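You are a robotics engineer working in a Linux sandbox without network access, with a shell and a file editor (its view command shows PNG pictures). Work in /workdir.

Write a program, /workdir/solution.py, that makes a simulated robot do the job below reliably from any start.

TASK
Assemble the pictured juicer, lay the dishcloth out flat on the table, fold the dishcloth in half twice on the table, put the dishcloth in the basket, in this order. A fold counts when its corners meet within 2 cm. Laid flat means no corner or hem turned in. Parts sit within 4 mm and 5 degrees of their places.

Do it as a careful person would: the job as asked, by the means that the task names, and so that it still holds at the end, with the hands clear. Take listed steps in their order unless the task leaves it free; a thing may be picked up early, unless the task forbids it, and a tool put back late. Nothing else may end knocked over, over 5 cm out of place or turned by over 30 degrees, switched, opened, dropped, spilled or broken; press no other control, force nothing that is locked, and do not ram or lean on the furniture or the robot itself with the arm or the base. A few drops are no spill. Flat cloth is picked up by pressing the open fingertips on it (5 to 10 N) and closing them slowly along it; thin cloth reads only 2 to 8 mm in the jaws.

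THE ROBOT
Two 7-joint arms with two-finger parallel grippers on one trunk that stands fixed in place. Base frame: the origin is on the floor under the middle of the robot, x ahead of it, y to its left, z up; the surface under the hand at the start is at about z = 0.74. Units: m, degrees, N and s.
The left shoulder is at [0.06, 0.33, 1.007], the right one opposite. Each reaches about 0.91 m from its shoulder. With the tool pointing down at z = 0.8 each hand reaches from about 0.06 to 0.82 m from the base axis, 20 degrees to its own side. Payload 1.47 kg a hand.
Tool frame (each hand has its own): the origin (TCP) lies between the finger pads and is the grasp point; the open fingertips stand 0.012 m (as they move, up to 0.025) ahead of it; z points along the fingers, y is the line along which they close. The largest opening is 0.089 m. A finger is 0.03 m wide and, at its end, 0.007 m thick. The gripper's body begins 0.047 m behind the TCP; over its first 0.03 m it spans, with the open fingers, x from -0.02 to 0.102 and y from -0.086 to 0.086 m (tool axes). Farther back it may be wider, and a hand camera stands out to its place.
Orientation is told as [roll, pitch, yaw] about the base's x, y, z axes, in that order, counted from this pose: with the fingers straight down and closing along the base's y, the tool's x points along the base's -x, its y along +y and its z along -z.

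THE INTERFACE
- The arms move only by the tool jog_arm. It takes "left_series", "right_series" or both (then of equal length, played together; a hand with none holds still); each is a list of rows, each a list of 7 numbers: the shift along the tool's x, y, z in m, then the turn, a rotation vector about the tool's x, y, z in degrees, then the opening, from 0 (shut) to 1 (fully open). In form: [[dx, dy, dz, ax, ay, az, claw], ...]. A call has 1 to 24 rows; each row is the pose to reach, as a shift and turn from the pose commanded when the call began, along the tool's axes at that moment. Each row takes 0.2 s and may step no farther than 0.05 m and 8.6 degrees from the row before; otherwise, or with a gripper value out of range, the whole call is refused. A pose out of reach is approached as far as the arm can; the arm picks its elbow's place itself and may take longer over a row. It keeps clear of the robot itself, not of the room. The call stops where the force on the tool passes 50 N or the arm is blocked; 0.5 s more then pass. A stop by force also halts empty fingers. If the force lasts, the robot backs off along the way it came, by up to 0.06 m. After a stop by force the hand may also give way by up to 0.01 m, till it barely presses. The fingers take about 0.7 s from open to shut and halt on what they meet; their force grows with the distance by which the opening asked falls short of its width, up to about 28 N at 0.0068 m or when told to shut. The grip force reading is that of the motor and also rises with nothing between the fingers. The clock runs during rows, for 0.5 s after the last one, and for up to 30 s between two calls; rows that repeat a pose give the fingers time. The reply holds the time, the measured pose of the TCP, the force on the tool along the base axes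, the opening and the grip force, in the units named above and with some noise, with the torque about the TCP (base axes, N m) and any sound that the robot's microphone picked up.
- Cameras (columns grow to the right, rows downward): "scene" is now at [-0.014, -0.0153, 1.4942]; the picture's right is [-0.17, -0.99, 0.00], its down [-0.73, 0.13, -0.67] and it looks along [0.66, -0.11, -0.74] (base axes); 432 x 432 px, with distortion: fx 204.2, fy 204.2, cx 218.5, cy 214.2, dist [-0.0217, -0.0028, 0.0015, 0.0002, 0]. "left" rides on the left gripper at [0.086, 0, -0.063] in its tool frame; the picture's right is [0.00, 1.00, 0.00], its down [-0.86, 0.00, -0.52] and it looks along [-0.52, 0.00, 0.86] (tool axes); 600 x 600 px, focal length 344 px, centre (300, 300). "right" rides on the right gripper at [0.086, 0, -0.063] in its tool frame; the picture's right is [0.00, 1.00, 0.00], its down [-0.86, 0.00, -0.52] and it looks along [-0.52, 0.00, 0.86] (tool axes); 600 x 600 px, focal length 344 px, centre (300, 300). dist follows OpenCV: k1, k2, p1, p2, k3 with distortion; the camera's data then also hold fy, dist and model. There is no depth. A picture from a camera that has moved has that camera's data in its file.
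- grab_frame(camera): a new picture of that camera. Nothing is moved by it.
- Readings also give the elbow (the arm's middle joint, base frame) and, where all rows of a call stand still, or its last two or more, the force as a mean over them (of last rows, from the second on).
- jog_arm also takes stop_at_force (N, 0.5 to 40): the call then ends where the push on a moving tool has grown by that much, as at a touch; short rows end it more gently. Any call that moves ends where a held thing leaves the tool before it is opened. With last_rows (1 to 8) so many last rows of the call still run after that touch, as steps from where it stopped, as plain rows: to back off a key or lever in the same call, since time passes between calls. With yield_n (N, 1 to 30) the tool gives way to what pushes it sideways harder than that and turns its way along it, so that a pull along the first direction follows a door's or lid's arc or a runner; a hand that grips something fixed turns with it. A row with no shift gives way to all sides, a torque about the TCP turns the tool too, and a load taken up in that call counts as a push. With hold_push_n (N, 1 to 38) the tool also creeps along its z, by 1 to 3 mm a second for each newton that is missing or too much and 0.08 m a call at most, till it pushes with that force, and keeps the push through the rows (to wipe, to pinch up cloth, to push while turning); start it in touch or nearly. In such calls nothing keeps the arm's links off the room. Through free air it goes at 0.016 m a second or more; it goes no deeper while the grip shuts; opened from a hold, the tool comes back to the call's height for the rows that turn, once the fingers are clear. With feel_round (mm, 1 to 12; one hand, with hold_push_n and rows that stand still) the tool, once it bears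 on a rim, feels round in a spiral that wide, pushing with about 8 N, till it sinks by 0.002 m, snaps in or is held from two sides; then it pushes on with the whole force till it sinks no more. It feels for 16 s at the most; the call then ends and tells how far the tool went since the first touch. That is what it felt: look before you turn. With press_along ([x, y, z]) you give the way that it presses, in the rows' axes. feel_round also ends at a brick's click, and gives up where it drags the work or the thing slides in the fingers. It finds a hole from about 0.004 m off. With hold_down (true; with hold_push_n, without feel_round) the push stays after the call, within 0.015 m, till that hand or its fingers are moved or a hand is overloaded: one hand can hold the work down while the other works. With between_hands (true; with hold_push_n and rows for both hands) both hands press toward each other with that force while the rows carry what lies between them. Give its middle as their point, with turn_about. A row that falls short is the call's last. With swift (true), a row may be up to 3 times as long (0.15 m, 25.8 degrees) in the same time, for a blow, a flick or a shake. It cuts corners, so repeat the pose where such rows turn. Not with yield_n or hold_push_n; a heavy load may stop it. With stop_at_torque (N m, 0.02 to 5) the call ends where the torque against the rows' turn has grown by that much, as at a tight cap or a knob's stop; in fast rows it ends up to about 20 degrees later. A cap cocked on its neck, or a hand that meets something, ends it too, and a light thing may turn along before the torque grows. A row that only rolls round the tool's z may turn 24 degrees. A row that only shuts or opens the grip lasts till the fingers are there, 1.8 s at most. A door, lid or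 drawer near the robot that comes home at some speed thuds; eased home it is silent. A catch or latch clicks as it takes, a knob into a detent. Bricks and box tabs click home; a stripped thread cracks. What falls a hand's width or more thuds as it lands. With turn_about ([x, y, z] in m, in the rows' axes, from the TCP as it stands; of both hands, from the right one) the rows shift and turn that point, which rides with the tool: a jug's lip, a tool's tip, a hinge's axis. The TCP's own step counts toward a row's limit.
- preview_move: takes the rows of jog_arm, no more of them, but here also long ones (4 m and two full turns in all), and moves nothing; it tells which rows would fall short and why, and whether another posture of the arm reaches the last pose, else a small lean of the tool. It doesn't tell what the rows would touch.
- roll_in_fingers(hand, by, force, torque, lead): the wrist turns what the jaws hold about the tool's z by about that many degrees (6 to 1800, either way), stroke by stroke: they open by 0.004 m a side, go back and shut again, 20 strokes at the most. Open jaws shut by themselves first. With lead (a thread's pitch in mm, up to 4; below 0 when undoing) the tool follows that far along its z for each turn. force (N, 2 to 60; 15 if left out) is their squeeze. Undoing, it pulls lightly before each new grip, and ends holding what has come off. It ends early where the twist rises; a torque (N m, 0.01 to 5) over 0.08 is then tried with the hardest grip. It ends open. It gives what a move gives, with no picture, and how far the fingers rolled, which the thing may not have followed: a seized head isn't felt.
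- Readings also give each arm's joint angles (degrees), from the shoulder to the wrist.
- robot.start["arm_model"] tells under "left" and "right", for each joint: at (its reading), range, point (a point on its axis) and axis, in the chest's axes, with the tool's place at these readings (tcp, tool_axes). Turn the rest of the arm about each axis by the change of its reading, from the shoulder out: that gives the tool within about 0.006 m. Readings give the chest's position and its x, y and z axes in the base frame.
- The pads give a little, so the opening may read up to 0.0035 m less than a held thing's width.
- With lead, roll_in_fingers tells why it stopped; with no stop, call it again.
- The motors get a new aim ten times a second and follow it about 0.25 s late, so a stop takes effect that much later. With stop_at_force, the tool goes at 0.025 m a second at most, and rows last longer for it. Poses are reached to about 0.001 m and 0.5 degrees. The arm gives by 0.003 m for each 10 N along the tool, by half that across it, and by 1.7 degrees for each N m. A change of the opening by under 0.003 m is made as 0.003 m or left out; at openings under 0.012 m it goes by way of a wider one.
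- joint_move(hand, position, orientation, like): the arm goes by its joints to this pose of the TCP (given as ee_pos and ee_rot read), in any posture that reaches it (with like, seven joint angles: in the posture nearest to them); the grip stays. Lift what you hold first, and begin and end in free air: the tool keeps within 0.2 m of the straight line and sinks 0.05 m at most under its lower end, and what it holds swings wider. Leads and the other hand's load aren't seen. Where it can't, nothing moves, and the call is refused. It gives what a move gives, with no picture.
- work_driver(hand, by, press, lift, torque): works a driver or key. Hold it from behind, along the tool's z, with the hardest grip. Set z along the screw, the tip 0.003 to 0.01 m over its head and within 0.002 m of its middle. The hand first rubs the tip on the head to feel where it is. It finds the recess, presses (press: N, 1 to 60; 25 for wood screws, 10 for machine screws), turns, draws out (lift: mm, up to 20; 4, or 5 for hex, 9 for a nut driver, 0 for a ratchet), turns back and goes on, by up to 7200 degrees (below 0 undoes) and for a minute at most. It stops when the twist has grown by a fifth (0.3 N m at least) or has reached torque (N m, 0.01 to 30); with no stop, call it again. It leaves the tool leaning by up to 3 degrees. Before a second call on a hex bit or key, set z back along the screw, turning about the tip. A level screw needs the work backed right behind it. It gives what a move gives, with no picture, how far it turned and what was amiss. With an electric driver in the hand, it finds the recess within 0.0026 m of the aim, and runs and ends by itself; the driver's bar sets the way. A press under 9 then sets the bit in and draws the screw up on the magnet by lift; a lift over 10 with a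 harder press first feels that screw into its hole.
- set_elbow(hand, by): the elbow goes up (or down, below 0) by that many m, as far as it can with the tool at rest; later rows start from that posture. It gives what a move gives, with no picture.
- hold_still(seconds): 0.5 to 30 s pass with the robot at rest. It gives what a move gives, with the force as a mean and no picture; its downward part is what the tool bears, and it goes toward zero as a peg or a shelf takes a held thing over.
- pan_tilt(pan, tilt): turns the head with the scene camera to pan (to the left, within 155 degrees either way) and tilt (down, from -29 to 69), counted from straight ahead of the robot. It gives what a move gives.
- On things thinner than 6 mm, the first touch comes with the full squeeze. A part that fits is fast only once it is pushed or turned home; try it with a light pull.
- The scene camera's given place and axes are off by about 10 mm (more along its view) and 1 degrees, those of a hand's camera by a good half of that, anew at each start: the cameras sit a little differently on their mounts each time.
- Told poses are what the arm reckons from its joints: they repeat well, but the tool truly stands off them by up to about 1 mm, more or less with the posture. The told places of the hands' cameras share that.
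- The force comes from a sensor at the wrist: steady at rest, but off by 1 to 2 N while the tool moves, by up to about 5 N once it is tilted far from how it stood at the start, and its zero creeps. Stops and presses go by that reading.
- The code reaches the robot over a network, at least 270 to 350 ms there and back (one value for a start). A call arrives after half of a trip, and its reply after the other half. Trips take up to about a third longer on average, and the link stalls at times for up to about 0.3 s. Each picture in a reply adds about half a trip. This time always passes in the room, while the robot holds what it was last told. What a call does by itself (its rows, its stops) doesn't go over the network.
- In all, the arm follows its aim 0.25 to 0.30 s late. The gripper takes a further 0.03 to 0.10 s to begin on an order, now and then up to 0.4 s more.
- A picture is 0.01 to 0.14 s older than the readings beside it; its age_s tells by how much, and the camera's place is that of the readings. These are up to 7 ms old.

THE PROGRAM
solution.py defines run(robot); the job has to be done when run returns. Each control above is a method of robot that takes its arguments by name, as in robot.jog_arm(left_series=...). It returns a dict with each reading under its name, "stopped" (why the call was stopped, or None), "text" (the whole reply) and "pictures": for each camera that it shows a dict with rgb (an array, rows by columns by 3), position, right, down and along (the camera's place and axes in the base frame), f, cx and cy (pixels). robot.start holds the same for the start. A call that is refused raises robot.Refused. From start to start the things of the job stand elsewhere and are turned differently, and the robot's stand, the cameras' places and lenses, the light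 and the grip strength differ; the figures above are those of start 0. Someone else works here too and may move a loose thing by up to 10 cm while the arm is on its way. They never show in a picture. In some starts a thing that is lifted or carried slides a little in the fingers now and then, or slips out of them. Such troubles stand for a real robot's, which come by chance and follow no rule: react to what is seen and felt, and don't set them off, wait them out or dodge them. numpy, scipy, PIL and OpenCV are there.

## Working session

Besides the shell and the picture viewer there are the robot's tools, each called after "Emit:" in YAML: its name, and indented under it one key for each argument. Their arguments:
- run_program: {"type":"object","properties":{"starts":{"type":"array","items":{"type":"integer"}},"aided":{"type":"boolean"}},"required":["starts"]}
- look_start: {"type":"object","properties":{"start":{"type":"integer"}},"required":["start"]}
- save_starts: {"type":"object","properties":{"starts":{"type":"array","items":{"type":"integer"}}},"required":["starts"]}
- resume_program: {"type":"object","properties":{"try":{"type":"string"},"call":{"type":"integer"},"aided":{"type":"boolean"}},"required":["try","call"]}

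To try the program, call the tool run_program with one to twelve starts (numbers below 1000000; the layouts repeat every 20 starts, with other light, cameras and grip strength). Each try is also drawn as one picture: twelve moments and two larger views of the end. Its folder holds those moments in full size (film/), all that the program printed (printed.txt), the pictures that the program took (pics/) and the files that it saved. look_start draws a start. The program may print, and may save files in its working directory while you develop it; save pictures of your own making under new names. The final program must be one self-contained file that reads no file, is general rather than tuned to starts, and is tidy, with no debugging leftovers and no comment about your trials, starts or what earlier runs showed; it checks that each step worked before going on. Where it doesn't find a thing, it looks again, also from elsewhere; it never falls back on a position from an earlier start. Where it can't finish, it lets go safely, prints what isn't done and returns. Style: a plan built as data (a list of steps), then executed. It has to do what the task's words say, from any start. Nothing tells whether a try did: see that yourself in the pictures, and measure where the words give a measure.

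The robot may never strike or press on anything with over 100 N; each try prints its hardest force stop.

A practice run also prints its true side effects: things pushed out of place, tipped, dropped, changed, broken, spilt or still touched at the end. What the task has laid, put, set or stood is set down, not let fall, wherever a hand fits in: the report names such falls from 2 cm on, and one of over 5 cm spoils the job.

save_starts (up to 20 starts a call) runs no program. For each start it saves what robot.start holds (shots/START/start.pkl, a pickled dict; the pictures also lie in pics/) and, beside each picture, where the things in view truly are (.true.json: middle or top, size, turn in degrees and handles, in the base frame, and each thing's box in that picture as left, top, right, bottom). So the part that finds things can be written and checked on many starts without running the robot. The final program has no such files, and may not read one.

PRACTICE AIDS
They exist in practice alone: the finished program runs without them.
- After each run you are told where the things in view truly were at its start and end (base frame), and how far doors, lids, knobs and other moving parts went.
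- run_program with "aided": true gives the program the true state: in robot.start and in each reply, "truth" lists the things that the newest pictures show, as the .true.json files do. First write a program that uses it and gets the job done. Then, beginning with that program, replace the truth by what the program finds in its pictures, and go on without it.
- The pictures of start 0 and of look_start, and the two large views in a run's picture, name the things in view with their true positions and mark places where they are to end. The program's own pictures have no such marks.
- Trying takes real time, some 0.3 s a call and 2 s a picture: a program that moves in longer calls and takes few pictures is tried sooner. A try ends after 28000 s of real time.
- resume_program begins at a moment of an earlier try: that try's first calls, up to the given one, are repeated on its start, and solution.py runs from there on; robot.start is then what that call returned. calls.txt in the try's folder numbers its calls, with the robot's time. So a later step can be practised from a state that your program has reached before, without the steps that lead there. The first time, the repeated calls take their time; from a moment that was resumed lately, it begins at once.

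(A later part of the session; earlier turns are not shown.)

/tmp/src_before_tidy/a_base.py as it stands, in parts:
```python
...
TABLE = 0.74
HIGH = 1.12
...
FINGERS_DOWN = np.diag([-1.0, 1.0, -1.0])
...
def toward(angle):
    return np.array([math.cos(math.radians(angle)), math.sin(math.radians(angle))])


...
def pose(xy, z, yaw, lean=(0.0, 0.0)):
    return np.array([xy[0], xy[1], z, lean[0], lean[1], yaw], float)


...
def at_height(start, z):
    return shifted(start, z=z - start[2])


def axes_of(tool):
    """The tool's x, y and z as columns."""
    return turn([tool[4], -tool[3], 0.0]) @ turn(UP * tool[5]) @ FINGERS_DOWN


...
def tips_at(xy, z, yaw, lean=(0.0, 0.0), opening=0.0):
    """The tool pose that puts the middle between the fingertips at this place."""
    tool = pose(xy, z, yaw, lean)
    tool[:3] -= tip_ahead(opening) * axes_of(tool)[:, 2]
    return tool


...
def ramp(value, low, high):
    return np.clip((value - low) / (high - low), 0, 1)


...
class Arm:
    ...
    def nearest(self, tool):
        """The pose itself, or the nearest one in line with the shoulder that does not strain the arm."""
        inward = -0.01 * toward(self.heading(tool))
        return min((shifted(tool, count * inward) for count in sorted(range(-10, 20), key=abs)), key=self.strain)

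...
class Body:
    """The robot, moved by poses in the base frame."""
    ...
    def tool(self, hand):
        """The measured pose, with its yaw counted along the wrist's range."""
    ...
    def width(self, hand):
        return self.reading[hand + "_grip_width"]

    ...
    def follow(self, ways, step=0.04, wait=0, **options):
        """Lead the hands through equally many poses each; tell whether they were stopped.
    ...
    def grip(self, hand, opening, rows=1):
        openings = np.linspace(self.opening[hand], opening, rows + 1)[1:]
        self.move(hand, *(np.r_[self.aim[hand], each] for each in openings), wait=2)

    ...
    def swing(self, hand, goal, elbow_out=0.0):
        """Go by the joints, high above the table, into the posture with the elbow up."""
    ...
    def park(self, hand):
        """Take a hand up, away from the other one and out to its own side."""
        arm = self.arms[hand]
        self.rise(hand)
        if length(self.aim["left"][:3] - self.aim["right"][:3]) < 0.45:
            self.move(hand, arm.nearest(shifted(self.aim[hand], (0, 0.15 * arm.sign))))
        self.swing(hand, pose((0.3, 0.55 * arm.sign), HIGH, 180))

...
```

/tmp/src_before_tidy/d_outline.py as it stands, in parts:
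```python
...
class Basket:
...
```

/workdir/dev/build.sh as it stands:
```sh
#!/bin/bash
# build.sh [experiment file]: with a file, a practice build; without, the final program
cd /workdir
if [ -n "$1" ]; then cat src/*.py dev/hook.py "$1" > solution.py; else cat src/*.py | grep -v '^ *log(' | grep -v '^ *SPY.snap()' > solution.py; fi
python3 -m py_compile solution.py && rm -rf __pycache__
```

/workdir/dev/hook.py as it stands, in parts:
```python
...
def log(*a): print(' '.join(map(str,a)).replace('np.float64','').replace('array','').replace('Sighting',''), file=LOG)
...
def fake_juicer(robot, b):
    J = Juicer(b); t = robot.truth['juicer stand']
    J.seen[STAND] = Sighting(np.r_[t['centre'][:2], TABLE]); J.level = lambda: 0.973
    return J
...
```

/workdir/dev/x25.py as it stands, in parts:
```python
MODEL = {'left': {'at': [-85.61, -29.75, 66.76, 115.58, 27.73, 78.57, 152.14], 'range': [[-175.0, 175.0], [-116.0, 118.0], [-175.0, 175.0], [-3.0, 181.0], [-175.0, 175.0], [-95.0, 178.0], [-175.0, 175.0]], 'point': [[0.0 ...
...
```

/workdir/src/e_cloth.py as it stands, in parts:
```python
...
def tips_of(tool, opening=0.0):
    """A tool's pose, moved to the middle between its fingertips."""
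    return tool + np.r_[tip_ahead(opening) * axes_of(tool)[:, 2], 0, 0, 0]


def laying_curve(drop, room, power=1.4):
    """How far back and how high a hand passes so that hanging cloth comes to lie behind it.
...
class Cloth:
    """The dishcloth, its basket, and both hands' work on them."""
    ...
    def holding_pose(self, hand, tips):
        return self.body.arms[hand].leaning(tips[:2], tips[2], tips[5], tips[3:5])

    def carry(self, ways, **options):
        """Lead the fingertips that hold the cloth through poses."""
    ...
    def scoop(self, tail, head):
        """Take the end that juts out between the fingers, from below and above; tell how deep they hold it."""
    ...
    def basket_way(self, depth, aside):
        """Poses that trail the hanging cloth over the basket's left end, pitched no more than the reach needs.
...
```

Emit:
run_program:
  starts: [181,216,221,196,121,176]
  aided: true

```text
start 181: the program ran to its end; ended at 144 s after 49 calls; force stops 0; side effects: none; picture: runs/075_start181/film.png
truly, at the start (base frame, m): juicer stand middle [0.458, 0.15, 0.754], turned 21.0 degrees; juice cup middle [0.63, 0.48, 0.781], turned 11.0 degrees; pip strainer middle [0.454, 0.47, 0.757], turned -89.0 degrees; pulp sieve middle [0.651, 0.135, 0.753], turned 15.0 degrees; lemon cone middle [0.52, 0.352, 0.771], turned -89.0 degrees; dust dome middle [0.637, 0.335, 0.778], turned -89.0 degrees; lime cone middle [0.461, 0.302, 0.761], turned -89.0 degrees; dome grip middle [0.425, 0.366, 0.755], turned -89.0 degrees; dishcloth middle [0.515, -0.263, 0.755], its own corners [[0.676, -0.249, 0.741], [0.618, -0.372, 0.741], [0.367, -0.291, 0.741], [0.464, -0.093, 0.741]], 44% lying open; table top [0.735, 0.315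, 0.74], turned 90.0 degrees; linen tray top [0.839, -0.284, 0.745], turned -103.0 degrees; draining tray middle [0.544, 0.404, 0.746], turned -89.0 degrees
truly, at the end (base frame, m): juicer stand middle [0.458, 0.15, 0.754], turned 21.0 degrees; juice cup middle [0.63, 0.48, 0.781], turned 11.0 degrees; pip strainer middle [0.454, 0.47, 0.757], turned -89.0 degrees; pulp sieve middle [0.651, 0.135, 0.753], turned 15.0 degrees; lemon cone middle [0.52, 0.352, 0.771], turned -89.0 degrees; dust dome middle [0.637, 0.335, 0.778], turned -89.0 degrees; lime cone middle [0.461, 0.302, 0.761], turned -89.0 degrees; dome grip middle [0.425, 0.366, 0.755], turned -89.0 degrees; dishcloth middle [0.515, -0.263, 0.755], its own corners [[0.676, -0.249, 0.741], [0.618, -0.372, 0.741], [0.367, -0.291, 0.741], [0.464, -0.093, 0.741]], 44% lying open; table top [0.735, 0.315, 0.74], turned 90.0 degrees; linen tray top [0.839, -0.284, 0.745], turned -103.0 degrees

start 216: the program ran to its end; ended at 146 s after 48 calls; force stops 0; side effects: none; picture: runs/075_start216/film.png
truly, at the start (base frame, m): juicer stand middle [0.491, 0.149, 0.754], turned -65.0 degrees; juice cup middle [0.602, 0.499, 0.781], turned 83.0 degrees; pip strainer middle [0.458, 0.508, 0.757], turned 8.0 degrees; pulp sieve middle [0.663, 0.125, 0.753], turned -31.0 degrees; lemon cone middle [0.517, 0.365, 0.771], turned -92.0 degrees; dust dome middle [0.634, 0.34, 0.778], turned -92.0 degrees; lime cone middle [0.456, 0.319, 0.761], turned -92.0 degrees; dome grip middle [0.423, 0.384, 0.755], turned -92.0 degrees; dishcloth middle [0.53, -0.284, 0.754], its own corners [[0.666, -0.26, 0.741], [0.625, -0.404, 0.741], [0.438, -0.269, 0.745], [0.462, -0.117, 0.741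]], 41% lying open; table top [0.735, 0.315, 0.74], turned 90.0 degrees; linen tray top [0.838, -0.242, 0.745], turned -81.0 degrees; draining tray middle [0.544, 0.416, 0.746], turned -92.0 degrees
truly, at the end (base frame, m): juicer stand middle [0.491, 0.149, 0.754], turned -65.0 degrees; juice cup middle [0.602, 0.499, 0.781], turned 83.0 degrees; pip strainer middle [0.458, 0.508, 0.757], turned 8.0 degrees; pulp sieve middle [0.663, 0.125, 0.753], turned -31.0 degrees; lemon cone middle [0.517, 0.365, 0.771], turned -92.0 degrees; dust dome middle [0.634, 0.34, 0.778], turned -92.0 degrees; lime cone middle [0.456, 0.319, 0.761], turned -92.0 degrees; dome grip middle [0.423, 0.384, 0.755], turned -92.0 degrees; dishcloth middle [0.53, -0.284, 0.754], its own corners [[0.666, -0.26, 0.741], [0.625, -0.404, 0.741], [0.438, -0.269, 0.745], [0.462, -0.117, 0.741]], 41% lying open; table top [0.735, 0.315, 0.74], turned 90.0 degrees; linen tray top [0.838, -0.242, 0.745], turned -81.0 degrees

start 221: the program ran to its end; ended at 157 s after 53 calls; force stops 0; side effects: none; picture: runs/075_start221/film.png
truly, at the start (base frame, m): juicer stand middle [0.459, 0.149, 0.754], turned 21.0 degrees; juice cup middle [0.63, 0.479, 0.781], turned 11.0 degrees; pip strainer middle [0.454, 0.47, 0.757], turned -89.0 degrees; pulp sieve middle [0.651, 0.135, 0.753], turned 15.0 degrees; lemon cone middle [0.52, 0.352, 0.771], turned -89.0 degrees; dust dome middle [0.638, 0.334, 0.778], turned -89.0 degrees; lime cone middle [0.461, 0.302, 0.761], turned -89.0 degrees; dome grip middle [0.425, 0.365, 0.755], turned -89.0 degrees; dishcloth middle [0.515, -0.263, 0.755], its own corners [[0.676, -0.249, 0.741], [0.618, -0.372, 0.741], [0.367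, -0.291, 0.741], [0.464, -0.093, 0.741]], 44% lying open; table top [0.735, 0.315, 0.74], turned 90.0 degrees; linen tray top [0.839, -0.284, 0.745], turned -103.0 degrees; draining tray middle [0.544, 0.404, 0.746], turned -89.0 degrees
truly, at the end (base frame, m): juicer stand middle [0.459, 0.149, 0.754], turned 21.0 degrees; juice cup middle [0.63, 0.479, 0.781], turned 11.0 degrees; pip strainer middle [0.454, 0.47, 0.757], turned -89.0 degrees; pulp sieve middle [0.651, 0.135, 0.753], turned 15.0 degrees; lemon cone middle [0.52, 0.352, 0.771], turned -89.0 degrees; dust dome middle [0.638, 0.334, 0.778], turned -89.0 degrees; lime cone middle [0.461, 0.302, 0.761], turned -89.0 degrees; dome grip middle [0.425, 0.365, 0.755], turned -89.0 degrees; dishcloth middle [0.515, -0.263, 0.755], its own corners [[0.676, -0.249, 0.741], [0.618, -0.372, 0.741], [0.367, -0.291, 0.741], [0.464, -0.093, 0.741]], 44% lying open; table top [0.735, 0.315, 0.74], turned 90.0 degrees; linen tray top [0.839, -0.284, 0.745], turned -103.0 degrees

start 196: the program ran to its end; ended at 146 s after 50 calls; force stops 0; side effects: none; picture: runs/075_start196/film.png
truly, at the start (base frame, m): juicer stand middle [0.491, 0.149, 0.754], turned -65.0 degrees; juice cup middle [0.602, 0.498, 0.781], turned 83.0 degrees; pip strainer middle [0.458, 0.508, 0.757], turned 8.0 degrees; pulp sieve middle [0.663, 0.124, 0.753], turned -31.0 degrees; lemon cone middle [0.517, 0.365, 0.771], turned -92.0 degrees; dust dome middle [0.634, 0.34, 0.778], turned -92.0 degrees; lime cone middle [0.456, 0.319, 0.761], turned -92.0 degrees; dome grip middle [0.423, 0.384, 0.755], turned -92.0 degrees; dishcloth middle [0.53, -0.285, 0.754], its own corners [[0.666,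 -0.261, 0.741], [0.625, -0.404, 0.741], [0.438, -0.269, 0.745], [0.462, -0.117, 0.741]], 41% lying open; table top [0.735, 0.315, 0.74], turned 90.0 degrees; linen tray top [0.838, -0.242, 0.745], turned -81.0 degrees; draining tray middle [0.544, 0.416, 0.746], turned -92.0 degrees
truly, at the end (base frame, m): juicer stand middle [0.491, 0.149, 0.754], turned -65.0 degrees; juice cup middle [0.602, 0.498, 0.781], turned 83.0 degrees; pip strainer middle [0.458, 0.508, 0.757], turned 8.0 degrees; pulp sieve middle [0.663, 0.124, 0.753], turned -31.0 degrees; lemon cone middle [0.517, 0.365, 0.771], turned -92.0 degrees; dust dome middle [0.634, 0.34, 0.778], turned -92.0 degrees; lime cone middle [0.456, 0.319, 0.761], turned -92.0 degrees; dome grip middle [0.423, 0.384, 0.755], turned -92.0 degrees; dishcloth middle [0.53, -0.285, 0.754], its own corners [[0.666, -0.261, 0.741], [0.625, -0.404, 0.741], [0.438, -0.269, 0.745], [0.462, -0.117, 0.741]], 41% lying open; table top [0.735, 0.315, 0.74], turned 90.0 degrees; linen tray top [0.838, -0.242, 0.745], turned -81.0 degrees

start 121: the program ran to its end; ended at 145 s after 48 calls; force stops 0; side effects: none; picture: runs/075_start121/film.png
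truly, at the start (base frame, m): juicer stand middle [0.459, 0.149, 0.754], turned 21.0 degrees; juice cup middle [0.63, 0.479, 0.781], turned 11.0 degrees; pip strainer middle [0.454, 0.47, 0.757], turned -89.0 degrees; pulp sieve middle [0.651, 0.135, 0.753], turned 15.0 degrees; lemon cone middle [0.52, 0.352, 0.771], turned -89.0 degrees; dust dome middle [0.638, 0.334, 0.778], turned -89.0 degrees; lime cone middle [0.461, 0.302, 0.761], turned -89.0 degrees; dome grip middle [0.425, 0.365, 0.755], turned -89.0 degrees; dishcloth middle [0.515, -0.263, 0.755], its own corners [[0.676, -0.249, 0.741], [0.618, -0.372, 0.741], [0.367, -0.291, 0.741], [0.464, -0.093, 0.741]], 44% lying open; table top [0.735, 0.315, 0.74], turned 90.0 degrees; linen tray top [0.839, -0.284, 0.745], turned -103.0 degrees; draining tray middle [0.544, 0.404, 0.746], turned -89.0 degrees; leaflet middle [0.855, 0.208, 0.873], turned -98.0 degrees
truly, at the end (base frame, m): juicer stand middle [0.459, 0.149, 0.754], turned 21.0 degrees; juice cup middle [0.63, 0.479, 0.781], turned 11.0 degrees; pip strainer middle [0.454, 0.47, 0.757], turned -89.0 degrees; pulp sieve middle [0.651, 0.135, 0.753], turned 15.0 degrees; lemon cone middle [0.52, 0.352, 0.771], turned -89.0 degrees; dust dome middle [0.638, 0.334, 0.778], turned -89.0 degrees; lime cone middle [0.461, 0.302, 0.761], turned -89.0 degrees; dome grip middle [0.425, 0.365, 0.755], turned -89.0 degrees; dishcloth middle [0.515, -0.263, 0.755], its own corners [[0.676, -0.249, 0.741], [0.618, -0.372, 0.741], [0.367, -0.291, 0.741], [0.464, -0.093, 0.741]], 44% lying open; table top [0.735, 0.315, 0.74], turned 90.0 degrees; linen tray top [0.839, -0.284, 0.745], turned -103.0 degrees

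start 176: the program ran to its end; ended at 143 s after 50 calls; force stops 0; side effects: none; picture: runs/075_start176/film.png
truly, at the start (base frame, m): juicer stand middle [0.491, 0.149, 0.754], turned -65.0 degrees; juice cup middle [0.602, 0.498, 0.781], turned 83.0 degrees; pip strainer middle [0.458, 0.508, 0.757], turned 8.0 degrees; pulp sieve middle [0.663, 0.124, 0.753], turned -31.0 degrees; lemon cone middle [0.517, 0.365, 0.771], turned -92.0 degrees; dust dome middle [0.634, 0.34, 0.778], turned -92.0 degrees; lime cone middle [0.456, 0.319, 0.761], turned -92.0 degrees; dome grip middle [0.423, 0.384, 0.755], turned -92.0 degrees; dishcloth middle [0.53, -0.285, 0.754], its own corners [[0.666, -0.261, 0.741], [0.625, -0.404, 0.741], [0.438, -0.269, 0.745], [0.462, -0.117, 0.741]], 41% lying open; table top [0.735, 0.315, 0.74], turned 90.0 degrees; linen tray top [0.838, -0.242, 0.745], turned -81.0 degrees; draining tray middle [0.544, 0.416, 0.746], turned -92.0 degrees
truly, at the end (base frame, m): juicer stand middle [0.491, 0.149, 0.754], turned -65.0 degrees; juice cup middle [0.602, 0.498, 0.781], turned 83.0 degrees; pip strainer middle [0.458, 0.508, 0.757], turned 8.0 degrees; pulp sieve middle [0.663, 0.124, 0.753], turned -31.0 degrees; lemon cone middle [0.517, 0.365, 0.771], turned -92.0 degrees; dust dome middle [0.634, 0.34, 0.778], turned -92.0 degrees; lime cone middle [0.456, 0.319, 0.761], turned -92.0 degrees; dome grip middle [0.423, 0.384, 0.755], turned -92.0 degrees; dishcloth middle [0.53, -0.285, 0.754], its own corners [[0.666, -0.261, 0.741], [0.625, -0.404, 0.741], [0.438, -0.269, 0.745], [0.462, -0.117, 0.741]], 41% lying open; table top [0.735, 0.315, 0.74], turned 90.0 degrees; linen tray top [0.838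, -0.242, 0.745], turned -81.0 degrees
```

```bash
cd /workdir && cp dev/sol_066.py solution.py; cat runs/075*/log.txt | grep -E "^ST|Trouble|Error|STOP|OOR|REFUSED" | sort | cut -c1-200
```

```text
  #17 48.7 jog_a 19  r [0.3006, -0.5359, 0.8291] [-45.5, -0.1, 87.3] F[0.1, 0.1, 0.0] w0.0857 STOP stopped in row 19 (right hand): the arm was blocked (arm near the robot's body)  
  #47 137.9 jog_a 19  r [0.3056, -0.5345, 0.8451] [-45.6, -0.1, 88.4] F[0.1, -0.3, 0.0] w0.0848 STOP stopped in row 19 (right hand): the arm was blocked (arm near the robot's body)  
ST 0 -0.518 -1.5 1.5 [-9.2, -1.3, -43.2, 167.0, 116.7, 38.0, -73.3] [-42.9, -8.5, 16.2, 124.9, 4.6, 59.7, 62.6] 
ST 0 -0.518 0.0 1.5 [-13.2, -1.0, -39.6, 166.7, 114.3, 38.5, -72.8] [-43.9, -8.6, 17.2, 124.9, 5.0, 59.7, 60.8] 
ST 0 -0.518 0.0 1.5 [-13.5, -0.8, -39.5, 166.7, 114.3, 38.8, -72.7] [-43.9, -8.6, 17.1, 125.0, 5.0, 59.7, 60.9] 
ST 0 -0.524 -1.5 0.0 [-57.7, 0.8, 4.7, 165.8, 115.6, 37.8, -72.9] [-72.5, -11.3, 43.0, 125.9, 11.4, 59.2, 56.2] 
ST 0 -0.524 -3.0 0.0 [-7.7, 0.6, -44.4, 166.1, 118.0, 37.5, -72.8] [-42.8, -8.4, 15.2, 125.9, 4.6, 58.6, 63.0] 
ST 0 -0.524 -3.0 0.0 [-8.3, 0.7, -43.9, 166.2, 118.1, 37.7, -72.9] [-42.8, -8.3, 15.2, 125.8, 4.5, 58.7, 63.2] 
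ST 0 -0.524 0.0 0.0 [32.0, -58.6, -104.1, 175.0, 27.9, -23.9, -22.4] [-30.1, -7.9, 3.0, 125.6, 2.7, 58.9, 61.7] 
ST 0 -0.524 0.0 1.5 [30.9, -58.7, -102.8, 175.1, 27.7, -22.7, -21.6] [-29.7, -7.7, 2.9, 124.4, 2.6, 59.7, 62.0] 
ST 0 -0.53 -1.5 1.5 [31.3, -60.6, -103.7, 174.8, 27.6, -25.1, -21.9] [-32.7, -7.2, 5.1, 123.9, 3.0, 59.8, 62.4] 
ST 0 -0.53 0.0 0.0 [32.2, -58.4, -103.0, 173.8, 30.5, -23.0, -23.9] [-32.3, -7.4, 4.5, 125.1, 3.0, 58.9, 60.7] 
ST 0 -0.53 0.0 1.5 [30.5, -60.2, -101.9, 173.9, 31.9, -22.6, -25.9] [-31.2, -7.3, 3.5, 124.0, 3.0, 59.6, 60.9] 
ST 0 -0.53 0.0 1.5 [30.6, -59.6, -101.9, 174.0, 31.4, -22.3, -25.4] [-30.9, -7.2, 3.3, 124.0, 2.8, 59.6, 61.2] 
ST 1 -0.518 -3.0 0.0 [1.5, -0.3, -52.7, 166.9, 119.4, 37.0, -73.8] [-40.9, -8.8, 14.1, 126.4, 4.2, 58.5, 63.8] 
ST 1 -0.524 0.0 0.0 [33.5, -52.3, -110.8, 176.0, 6.9, -21.8, -5.4] [-14.6, -8.4, -11.7, 126.0, 0.1, 58.5, 63.8] 
ST 1 -0.524 0.0 0.0 [33.8, -52.2, -110.9, 176.2, 6.6, -22.5, -4.9] [-14.3, -8.3, -12.1, 126.0, 0.2, 58.5, 63.5] 
ST 1 -0.53 -3.0 0.0 [35.5, -52.8, -112.2, 176.0, 6.2, -25.8, -2.7] [-16.8, -7.5, -10.3, 125.3, 0.0, 58.5, 65.9] 
ST 1 -0.53 -3.0 1.0 [34.5, -53.2, -111.5, 176.3, 5.5, -25.4, -2.2] [-15.3, -7.5, -11.7, 124.5, 0.2, 59.0, 65.7] 
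ST 1 -0.53 0.0 1.0 [32.2, -52.0, -110.4, 175.4, 5.0, -20.1, -4.1] [-12.0, -7.6, -14.8, 124.4, -0.2, 59.3, 63.3] 
ST 2 -0.518 -1.5 1.0 [-9.4, -0.7, -42.9, 166.8, 116.5, 38.0, -73.3] [-39.5, -6.7, 10.6, 123.6, 3.8, 59.5, 60.9] 
ST 2 -0.518 -1.5 1.0 [-9.5, -0.9, -42.6, 166.9, 116.8, 37.8, -73.3] [-39.7, -6.7, 11.0, 123.5, 3.4, 59.5, 61.1] 
ST 2 -0.518 0.0 1.5 [-13.3, -0.9, -39.8, 166.7, 114.0, 38.8, -72.7] [-39.3, -6.5, 10.5, 123.0, 3.8, 59.9, 59.6] 
ST 2 -0.53 -1.5 0.0 [32.4, -59.8, -104.0, 174.4, 29.0, -25.3, -22.8] [-26.8, -5.8, -3.1, 123.5, 1.8, 58.7, 60.8] 
ST 2 -0.53 0.0 1.5 [30.3, -59.6, -102.2, 174.0, 30.7, -22.0, -25.0] [-25.7, -5.4, -3.9, 121.9, 2.0, 60.0, 59.6] 
ST 2 -0.53 0.0 1.5 [30.6, -60.0, -101.9, 174.0, 31.7, -22.6, -25.5] [-25.9, -5.5, -3.7, 122.2, 2.2, 59.7, 59.4] 
ST 3 -0.518 -1.5 0.0 [-8.3, 0.1, -43.7, 166.6, 116.4, 37.6, -72.9] [-40.5, -6.2, 14.6, 122.9, 2.0, 62.7, 64.5] 
ST 3 -0.524 -3.0 1.5 [-7.6, -0.8, -45.2, 166.4, 117.2, 38.1, -72.7] [-38.7, -5.2, 12.3, 120.9, 1.4, 63.7, 66.0] 
ST 3 -0.524 0.0 0.0 [32.2, -58.4, -104.0, 175.0, 27.7, -23.8, -21.6] [-29.7, -5.3, 3.6, 122.1, 0.4, 63.0, 63.7] 
ST 3 -0.53 -1.5 0.0 [32.8, -59.8, -103.4, 174.2, 30.3, -25.6, -22.8] [-30.6, -4.9, 3.7, 121.7, 0.3, 62.8, 64.4] 
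ST 3 -0.53 -3.0 1.0 [32.6, -59.8, -104.8, 175.3, 25.0, -26.8, -18.2] [-32.7, -4.5, 5.8, 120.5, 0.6, 63.8, 65.8] 
ST 3 -0.53 -3.0 1.5 [-55.1, 0.2, 1.7, 165.7, 116.6, 38.6, -72.4] [-68.9, -5.9, 40.8, 120.1, 4.4, 64.0, 63.0] 
```

```bash
cd /workdir && head -1 dev/x25.py > dev/x29.py && cat >> dev/x29.py <<'EOF'
def experiment(robot):
    robot.start.setdefault('arm_model', MODEL)
    b = Body(robot); b.opening['right'] = 0.085
    C = Cloth(b, None); C.basket = Basket(np.array([0.742, -0.284]), -102)
    def st(w): log('ST', w, b.reading['right_joint angles'], b.reading['right_elbow'], b.tool('right'), b.width('right'))
    f = b.note_end
    def ne(*a):
        f(*a); st('   ')
    b.note_end = ne
    st('start'); log(robot.start['text'])
    tips = tips_of(b.aim['right'], 0.085); inward = toward(tips[5] - 90)
    brink = tips[:2] + 0.03 * inward; C.edge = round(brink[0], 3); head = brink - 0.027 * inward
    b.aim['right'] = tips_at(brink - 0.03 * inward, TABLE + 0.06, tips[5], 45 * inward, 0.085)
    log('ST', brink, inward)
    b.travel = lambda *a: None
    laying, way = C.basket_way(C.scoop(head + 0.2 * inward, head), 0.022)
    start, rise = C.tips("right"), laying[0][2] - TABLE
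    lifting = [pose(start[:2] + (back, 0), start[2] + up, start[5], start[3:5] * (1 - up / rise))
               for back, up in laying_curve(rise, 0.13)[::-1]]
    C.carry({"right": [*lifting, laying[0]]}, step=0.02, wait=3)
EOF
dev/build.sh dev/x29.py
```

```text
(no output)
```

Emit:
resume_program:
  try: "064_start181"
  call: 401
  aided: true

```text
start 181: the program ran to its end; ended at 925 s after 4 calls; force stops 0; side effects: red towel is still touched; picture: runs/076_start181/film.png
truly, at the start (base frame, m): juicer stand middle [0.458, 0.15, 0.754], turned 21.0 degrees; juice cup middle [0.63, 0.48, 0.781], turned 11.0 degrees; pip strainer middle [0.454, 0.47, 0.757], turned -89.0 degrees; pulp sieve middle [0.651, 0.135, 0.753], turned 15.0 degrees; lemon cone middle [0.52, 0.352, 0.771], turned -89.0 degrees; dust dome middle [0.637, 0.335, 0.778], turned -89.0 degrees; lime cone middle [0.461, 0.302, 0.761], turned -89.0 degrees; dome grip middle [0.425, 0.366, 0.755], turned -89.0 degrees; dishcloth middle [0.515, -0.263, 0.755], its own corners [[0.676, -0.249, 0.741], [0.618, -0.372, 0.741], [0.367, -0.291, 0.741], [0.464, -0.093, 0.741]], 44% lying open; table top [0.735, 0.315, 0.74], turned 90.0 degrees; linen tray top [0.839, -0.284, 0.745], turned -103.0 degrees; draining tray middle [0.544, 0.404, 0.746], turned -89.0 degrees
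truly, at the end (base frame, m): juicer stand middle [0.458, 0.15, 0.754], turned 21.0 degrees; juice cup middle [0.458, 0.132, 0.793], turned -88.0 degrees; pip strainer middle [0.459, 0.15, 0.832], turned 168.0 degrees; pulp sieve middle [0.459, 0.151, 0.836], turned 92.0 degrees; lemon cone middle [0.459, 0.15, 0.85], turned 48.0 degrees; dust dome middle [0.459, 0.149, 0.869], turned -176.0 degrees; lime cone middle [0.459, 0.15, 0.84], turned 123.0 degrees; dome grip middle [0.459, 0.149, 0.902], turned -177.0 degrees; dishcloth middle [0.628, -0.3, 0.88], its own corners [[0.56, -0.263, 0.796], [0.581, -0.252, 0.797], [0.58, -0.259, 0.787], [0.568, -0.256, 0.798]], 8% lying open; table top [0.735, 0.315, 0.74], turned 90.0 degrees; linen tray top [0.741, -0.284, 0.745], turned -102.0 degrees; basket middle [0.741, -0.284, 0.76], turned -102.0 degrees
<run_path>.Trouble: a hand is held up with the dishcloth
```

```bash
cd /workdir && cp dev/sol_066.py solution.py; cat runs/076*/log.txt | cut -c1-230
```

```text
ST start [8.6, -39.8, -69.3, 172.6, 65.3, 3.5, -39.7] [-0.104, -0.404, 1.244] [ 0.2967 -0.5323  0.8092 45.0605  1.8883 92.2585] 0.0857
time_s: 908.3
left_ee_pos: [0.3012, 0.5503, 1.12]
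left_ee_rot: [0.0, 0.0, 179.9]
left_wrist_force: [-0.1, -0.1, 0.3]
left_torque: [0.06, -0.02, 0.04]
left_grip_width: 0.0304
left_finger_force: 0.1
left_joint angles: [-40.3, -28.3, -1.5, 118.3, -0.7, 89.9, -41.7]
left_elbow: [-0.0109, 0.271, 1.2901]
right_ee_pos: [0.2967, -0.5323, 0.8092]
right_ee_rot: [-45.1, -0.1, 92.3]
right_wrist_force: [2.4, -0.9, 1.6]
right_torque: [0.07, 0.39, 0.09]
right_grip_width: 0.0857
right_finger_force: 0.0
right_joint angles: [8.6, -39.8, -69.3, 172.6, 65.3, 3.5, -39.7]
right_elbow: [-0.104, -0.404, 1.244]
right joints allow a turn about the tool's z of: [220.0, -240.0]
chest position: [0.0002, -0.0, 1.0072]
chest axes: [[1.0, 0.0, -0.0003], [0.0, 1.0, -0.0001], [0.0003, 0.0001, 1.0]]
head pan, tilt: [-4.3, 51.7]
ST [ 0.3361 -0.5307] [0.9992 0.0394]
  #1 912.1 jog_a 15  r [0.351, -0.5303, 0.7802] [-44.9, 0.1, 92.2] F[1.5, -0.5, 0.8] w0.0857   
ST     [41.4, -70.3, -92.2, 165.1, 61.2, -32.1, -45.1] [-0.113, -0.5521, 1.1039] [ 0.351  -0.5303  0.7802 44.8699  1.645  92.2413] 0.0857
  #2 915.5 jog_a 13  r [0.313, -0.5317, 0.7602] [-45.4, 0.1, 92.2] F[4.1, -0.55, 6.56] w0.0067   
ST     [31.9, -67.7, -96.6, 168.1, 59.7, -25.5, -51.8] [-0.144, -0.519, 1.113] [ 0.313  -0.5317  0.7602 45.3696  1.6647 92.2418] 0.0067
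scooped 0.0067 ('CLOTH', [[0.497, -0.477, 0.741], [0.492, -0.471, 0.751], [0.502, -0.474, 0.745], [0.492, -0.474, 0.745]], 0.26, 0.763)
basket way 0 1
  #3 921.2 jog_a 24  r [0.4581, -0.5313, 0.9718] [-4.0, -0.1, 92.3] F[0.5, -0.7, -0.4] w0.0048   
ST     [103.9, -50.9, -92.0, 91.9, 128.4, -83.3, -78.2] [0.1659, -0.539, 1.19] [ 0.4581 -0.5313  0.9718  3.9928  0.2603 92.2965] 0.0048
  #4 925.3 jog_a 24  r [0.6216, -0.3, 0.9816] [-13.2, -4.5, 134.9] F[0.8, -0.6, 0.2] w0.0048  right hand OOR: row 16 (row 16: joint 6 at its end (1 is at the shoulder); short by 0.011 m and 2.0 degrees) 
ST     [166.1, -65.8, -103.6, 28.3, 123.8, -95.6, -117.9] [0.3368, -0.346, 1.1159] [  0.6216  -0.3      0.9816   6.2396  12.4578 134.3791] 0.0048
Traceback (most recent call last):
  File "solution.py", line 2255, in run
    try: experiment(SPY)
         ~~~~~~~~~~^^^^^
  File "solution.py", line 2350, in experiment
    C.carry({"right": [*lifting, laying[0]]}, step=0.02, wait=3)
    ~~~~~~~^^^^^^^^^^^^^^^^^^^^^^^^^^^^^^^^^^^^^^^^^^^^^^^^^^^^^
  File "solution.py", line 1644, in carry
    raise Trouble("a hand is held up with the dishcloth")
<run_path>.Trouble: a hand is held up with the dishcloth

wall 54 sim 925.3
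```

```bash
cd /workdir && cat > dev/x30.py <<'EOF'
def experiment(robot):
    b = Body(robot); J = fake_juicer(robot, b); C = Cloth(b, J); b.park('left')
    C.holds = lambda h: True; C.edge, C.end = 0.336, -0.656
    rng = np.random.default_rng(int(robot.start['pictures']['scene']['rgb'].sum()))
    travel = b.travel; j = lambda: b.reading['right_joint angles']
    inward = toward(2.26); head = np.array([0.3361, -0.5307]) - 0.027 * inward
    first = np.array([0.2967, -0.5323, 0.8092, 45.0, 1.8, 92.26])
    for v in rng.permutation(8)[:6]:
        b.grip('right', 0.085)
        b.swing('right', pose((0.45, -0.53), 1.0, 92))
        travel('right', first, 0.9, 0.085)
        try: b.reading = robot.joint_move(hand='right', position=first[:3].tolist(), orientation=Rotation.from_matrix(axes_of(first) @ FINGERS_DOWN).as_euler('xyz', degrees=True).tolist(), like=[8.6, -39.8, -69.3, 172.6, 65.3, 3.5, -39.7])
        except robot.Refused as e: log('ST refused', e); continue
        b.aim['right'] = first.copy(); j0 = j()
        if v == 3: b.swing('right', b.arms['right'].nearest(at_height(first, HIGH))); travel('right', first, 0.9, 0.085)
        if v == 4: b.swing('right', pose((0.61, -0.203), 1.079, 180, (46, 0))); travel('right', first, 0.9, 0.085)
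        if v in (5, 6): b.reading = robot.set_elbow(hand='right', by=0.05 if v == 5 else -0.05)
        j1 = j(); b.travel = lambda *a: None
        try: C.scoop(head + 0.2 * inward, head)
        except Trouble as e: log('ST', v, 'trouble', e); continue
        if v == 7: b.reading = robot.set_elbow(hand='right', by=0.1)
        low = j()
        start, rise = C.tips("right"), 0.226
        lifting = [pose(start[:2] + (back, -0.02 * (v == 1) * ramp(up, 0, 0.05)), start[2] + up, start[5], start[3:5] * (1 - up / rise) ** (3 if v == 2 else 1))
                   for back, up in laying_curve(rise, 0.13)[::-1]]
        b.follow({'right': [C.holding_pose('right', t) for t in lifting]}, step=0.02)
        log('ST', v, j0[3:6], j1[3:6], low[3:6], j()[3:6], 'FLIP' if j()[5] < 0 else '')
EOF
dev/build.sh dev/x30.py
```

```text
(no output)
```

Emit:
run_program:
  starts: [181,216,221,196]
  aided: true

```text
start 181: the program ran to its end; ended at 180 s after 63 calls; force stops 0; side effects: none; picture: runs/077_start181/film.png
truly, at the start (base frame, m): juicer stand middle [0.458, 0.15, 0.754], turned 21.0 degrees; juice cup middle [0.63, 0.48, 0.781], turned 11.0 degrees; pip strainer middle [0.454, 0.47, 0.757], turned -89.0 degrees; pulp sieve middle [0.651, 0.135, 0.753], turned 15.0 degrees; lemon cone middle [0.52, 0.352, 0.771], turned -89.0 degrees; dust dome middle [0.637, 0.335, 0.778], turned -89.0 degrees; lime cone middle [0.461, 0.302, 0.761], turned -89.0 degrees; dome grip middle [0.425, 0.366, 0.755], turned -89.0 degrees; dishcloth middle [0.515, -0.263, 0.755], its own corners [[0.676, -0.249, 0.741], [0.618, -0.372, 0.741], [0.367, -0.291, 0.741], [0.464, -0.093, 0.741]], 44% lying open; table top [0.735, 0.315, 0.74], turned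 90.0 degrees; linen tray top [0.839, -0.284, 0.745], turned -103.0 degrees; draining tray middle [0.544, 0.404, 0.746], turned -89.0 degrees
truly, at the end (base frame, m): juicer stand middle [0.458, 0.15, 0.754], turned 21.0 degrees; juice cup middle [0.63, 0.48, 0.781], turned 11.0 degrees; pip strainer middle [0.454, 0.47, 0.757], turned -89.0 degrees; pulp sieve middle [0.651, 0.135, 0.753], turned 15.0 degrees; lemon cone middle [0.52, 0.352, 0.771], turned -89.0 degrees; dust dome middle [0.637, 0.335, 0.778], turned -89.0 degrees; lime cone middle [0.461, 0.302, 0.761], turned -89.0 degrees; dome grip middle [0.425, 0.366, 0.755], turned -89.0 degrees; dishcloth middle [0.515, -0.263, 0.755], its own corners [[0.676, -0.249, 0.741], [0.618, -0.372, 0.741], [0.367, -0.291, 0.741], [0.464, -0.093, 0.741]], 44% lying open; table top [0.735, 0.315, 0.74], turned 90.0 degrees; linen tray top [0.839, -0.284, 0.745], turned -103.0 degrees

start 216: the program ran to its end; ended at 177 s after 64 calls; force stops 0; side effects: none; picture: runs/077_start216/film.png
truly, at the start (base frame, m): juicer stand middle [0.491, 0.149, 0.754], turned -65.0 degrees; juice cup middle [0.602, 0.499, 0.781], turned 83.0 degrees; pip strainer middle [0.458, 0.508, 0.757], turned 8.0 degrees; pulp sieve middle [0.663, 0.125, 0.753], turned -31.0 degrees; lemon cone middle [0.517, 0.365, 0.771], turned -92.0 degrees; dust dome middle [0.634, 0.34, 0.778], turned -92.0 degrees; lime cone middle [0.456, 0.319, 0.761], turned -92.0 degrees; dome grip middle [0.423, 0.384, 0.755], turned -92.0 degrees; dishcloth middle [0.53, -0.284, 0.754], its own corners [[0.666, -0.26, 0.741], [0.625, -0.404, 0.741], [0.438, -0.269, 0.745], [0.462, -0.117, 0.741]], 41% lying open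; table top [0.735, 0.315, 0.74], turned 90.0 degrees; linen tray top [0.838, -0.242, 0.745], turned -81.0 degrees; draining tray middle [0.544, 0.416, 0.746], turned -92.0 degrees
truly, at the end (base frame, m): juicer stand middle [0.491, 0.149, 0.754], turned -65.0 degrees; juice cup middle [0.602, 0.499, 0.781], turned 83.0 degrees; pip strainer middle [0.458, 0.508, 0.757], turned 8.0 degrees; pulp sieve middle [0.663, 0.125, 0.753], turned -31.0 degrees; lemon cone middle [0.517, 0.365, 0.771], turned -92.0 degrees; dust dome middle [0.634, 0.34, 0.778], turned -92.0 degrees; lime cone middle [0.456, 0.319, 0.761], turned -92.0 degrees; dome grip middle [0.423, 0.384, 0.755], turned -92.0 degrees; dishcloth middle [0.53, -0.284, 0.754], its own corners [[0.666, -0.26, 0.741], [0.625, -0.404, 0.741], [0.438, -0.269, 0.745], [0.462, -0.117, 0.741]], 41% lying open; table top [0.735, 0.315, 0.74], turned 90.0 degrees; linen tray top [0.838, -0.242, 0.745], turned -81.0 degrees

start 221: the program ran to its end; ended at 184 s after 65 calls; force stops 0; side effects: none; picture: runs/077_start221/film.png
truly, at the start (base frame, m): juicer stand middle [0.459, 0.149, 0.754], turned 21.0 degrees; juice cup middle [0.63, 0.479, 0.781], turned 11.0 degrees; pip strainer middle [0.454, 0.47, 0.757], turned -89.0 degrees; pulp sieve middle [0.651, 0.135, 0.753], turned 15.0 degrees; lemon cone middle [0.52, 0.352, 0.771], turned -89.0 degrees; dust dome middle [0.638, 0.334, 0.778], turned -89.0 degrees; lime cone middle [0.461, 0.302, 0.761], turned -89.0 degrees; dome grip middle [0.425, 0.365, 0.755], turned -89.0 degrees; dishcloth middle [0.515, -0.263, 0.755], its own corners [[0.676, -0.249, 0.741], [0.618, -0.372, 0.741], [0.367, -0.291, 0.741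], [0.464, -0.093, 0.741]], 44% lying open; table top [0.735, 0.315, 0.74], turned 90.0 degrees; linen tray top [0.839, -0.284, 0.745], turned -103.0 degrees; draining tray middle [0.544, 0.404, 0.746], turned -89.0 degrees
truly, at the end (base frame, m): juicer stand middle [0.459, 0.149, 0.754], turned 21.0 degrees; juice cup middle [0.63, 0.479, 0.781], turned 11.0 degrees; pip strainer middle [0.454, 0.47, 0.757], turned -89.0 degrees; pulp sieve middle [0.651, 0.135, 0.753], turned 15.0 degrees; lemon cone middle [0.52, 0.352, 0.771], turned -89.0 degrees; dust dome middle [0.638, 0.334, 0.778], turned -89.0 degrees; lime cone middle [0.461, 0.302, 0.761], turned -89.0 degrees; dome grip middle [0.425, 0.365, 0.755], turned -89.0 degrees; dishcloth middle [0.515, -0.263, 0.755], its own corners [[0.676, -0.249, 0.741], [0.618, -0.372, 0.741], [0.367, -0.291, 0.741], [0.464, -0.093, 0.741]], 44% lying open; table top [0.735, 0.315, 0.74], turned 90.0 degrees; linen tray top [0.839, -0.284, 0.745], turned -103.0 degrees

start 196: the program ran to its end; ended at 182 s after 65 calls; force stops 0; side effects: none; picture: runs/077_start196/film.png
truly, at the start (base frame, m): juicer stand middle [0.491, 0.149, 0.754], turned -65.0 degrees; juice cup middle [0.602, 0.498, 0.781], turned 83.0 degrees; pip strainer middle [0.458, 0.508, 0.757], turned 8.0 degrees; pulp sieve middle [0.663, 0.124, 0.753], turned -31.0 degrees; lemon cone middle [0.517, 0.365, 0.771], turned -92.0 degrees; dust dome middle [0.634, 0.34, 0.778], turned -92.0 degrees; lime cone middle [0.456, 0.319, 0.761], turned -92.0 degrees; dome grip middle [0.423, 0.384, 0.755], turned -92.0 degrees; dishcloth middle [0.53, -0.285, 0.754], its own corners [[0.666, -0.261, 0.741],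 [0.625, -0.404, 0.741], [0.438, -0.269, 0.745], [0.462, -0.117, 0.741]], 41% lying open; table top [0.735, 0.315, 0.74], turned 90.0 degrees; linen tray top [0.838, -0.242, 0.745], turned -81.0 degrees; draining tray middle [0.544, 0.416, 0.746], turned -92.0 degrees
truly, at the end (base frame, m): juicer stand middle [0.491, 0.149, 0.754], turned -65.0 degrees; juice cup middle [0.602, 0.498, 0.781], turned 83.0 degrees; pip strainer middle [0.458, 0.508, 0.757], turned 8.0 degrees; pulp sieve middle [0.663, 0.124, 0.753], turned -31.0 degrees; lemon cone middle [0.517, 0.365, 0.771], turned -92.0 degrees; dust dome middle [0.634, 0.34, 0.778], turned -92.0 degrees; lime cone middle [0.456, 0.319, 0.761], turned -92.0 degrees; dome grip middle [0.423, 0.384, 0.755], turned -92.0 degrees; dishcloth middle [0.53, -0.285, 0.754], its own corners [[0.666, -0.261, 0.741], [0.625, -0.404, 0.741], [0.438, -0.269, 0.745], [0.462, -0.117, 0.741]], 41% lying open; table top [0.735, 0.315, 0.74], turned 90.0 degrees; linen tray top [0.838, -0.242, 0.745], turned -81.0 degrees
```

```bash
cd /workdir && cp dev/sol_066.py solution.py; cat runs/077*/log.txt | grep -E "^ST|Trouble|Error|STOP|OOR|REFUSED" | sort | cut -c1-200
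```

```text
ST 0 [172.6, 66.3, 2.8] [172.6, 66.3, 2.8] [167.9, 59.9, -25.3] [91.8, 128.6, -83.3] FLIP
ST 0 [172.7, 66.0, 2.8] [172.7, 66.0, 2.8] [167.9, 60.1, -25.2] [92.1, 128.6, -83.1] FLIP
ST 1 [172.6, 66.1, 2.9] [172.6, 66.1, 2.9] [168.6, 57.5, -25.6] [122.8, 2.5, 59.2] 
ST 1 [172.9, 63.2, 2.7] [172.9, 63.2, 2.7] [168.2, 59.4, -25.2] [122.8, 2.4, 59.1] 
ST 1 [173.0, 63.0, 2.8] [173.0, 63.0, 2.8] [168.4, 58.4, -25.6] [123.1, 2.5, 58.8] 
ST 2 [172.8, 64.1, 3.0] [172.8, 64.1, 3.0] [168.2, 58.9, -25.5] [87.5, 127.5, -88.2] FLIP
ST 2 [172.9, 63.1, 2.7] [172.9, 63.1, 2.7] [168.3, 58.2, -25.4] [87.5, 127.4, -88.2] FLIP
ST 2 [172.9, 64.1, 2.7] [172.9, 64.1, 2.7] [168.3, 58.7, -25.4] [87.3, 127.4, -88.2] FLIP
ST 3 [172.6, 66.5, 2.9] [172.1, 69.2, 4.5] [167.1, 63.4, -29.4] [92.6, 125.5, -85.0] FLIP
ST 3 [172.9, 63.1, 3.0] [171.8, 71.1, 5.3] [167.1, 63.2, -29.5] [92.4, 125.5, -85.3] FLIP
ST 3 [172.9, 63.2, 2.7] [171.7, 70.8, 4.9] [166.5, 65.1, -29.3] [92.6, 125.4, -85.2] FLIP
ST 3 [173.0, 62.6, 2.6] [171.7, 71.3, 5.6] [166.8, 64.8, -29.5] [92.6, 125.4, -85.2] FLIP
ST 4 [172.6, 66.8, 2.9] [178.4, 2.3, -1.4] [174.1, 6.6, -17.6] [124.7, -0.3, 58.8] 
ST 4 [172.8, 64.6, 2.5] [178.0, 1.6, -0.8] [174.1, 6.1, -17.0] [124.6, -0.2, 59.0] 
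ST 4 [172.8, 64.6, 3.1] [178.3, 2.5, -1.3] [174.1, 6.7, -17.6] [124.8, -0.1, 58.7] 
ST 4 [173.0, 63.5, 2.6] [178.5, 1.7, -1.7] [174.2, 6.2, -17.7] [124.9, -0.1, 58.6] 
ST 5 [172.7, 66.2, 2.9] [169.7, 86.4, 20.9] [164.1, 109.0, 42.3] [124.7, 3.1, 59.0] 
ST 5 [173.0, 63.5, 2.6] [169.7, 85.5, 20.3] [164.1, 109.3, 42.3] [124.9, 3.3, 58.7] 
ST 5 [173.1, 63.9, 2.0] [169.7, 86.2, 20.2] [164.1, 109.6, 41.8] [124.8, 3.6, 58.8] 
ST 6 [172.7, 65.2, 2.8] [174.9, -50.7, 0.2] [171.1, -43.9, -21.0] [124.4, -14.3, 60.3] 
ST 6 [172.8, 64.8, 2.4] [174.8, -52.1, 0.2] [171.0, -44.9, -21.0] [124.4, -13.9, 60.3] 
ST 6 [172.9, 63.1, 3.3] [174.6, -53.6, 0.5] [171.3, -42.0, -20.6] [124.4, -13.8, 60.1] 
ST 7 [172.8, 64.1, 2.7] [172.8, 64.1, 2.7] [169.2, -54.7, -24.3] [123.9, -23.3, 62.8] 
ST 7 [173.0, 63.2, 2.5] [173.0, 63.2, 2.5] [168.9, -55.7, -24.1] [124.1, -23.2, 62.5] 
```

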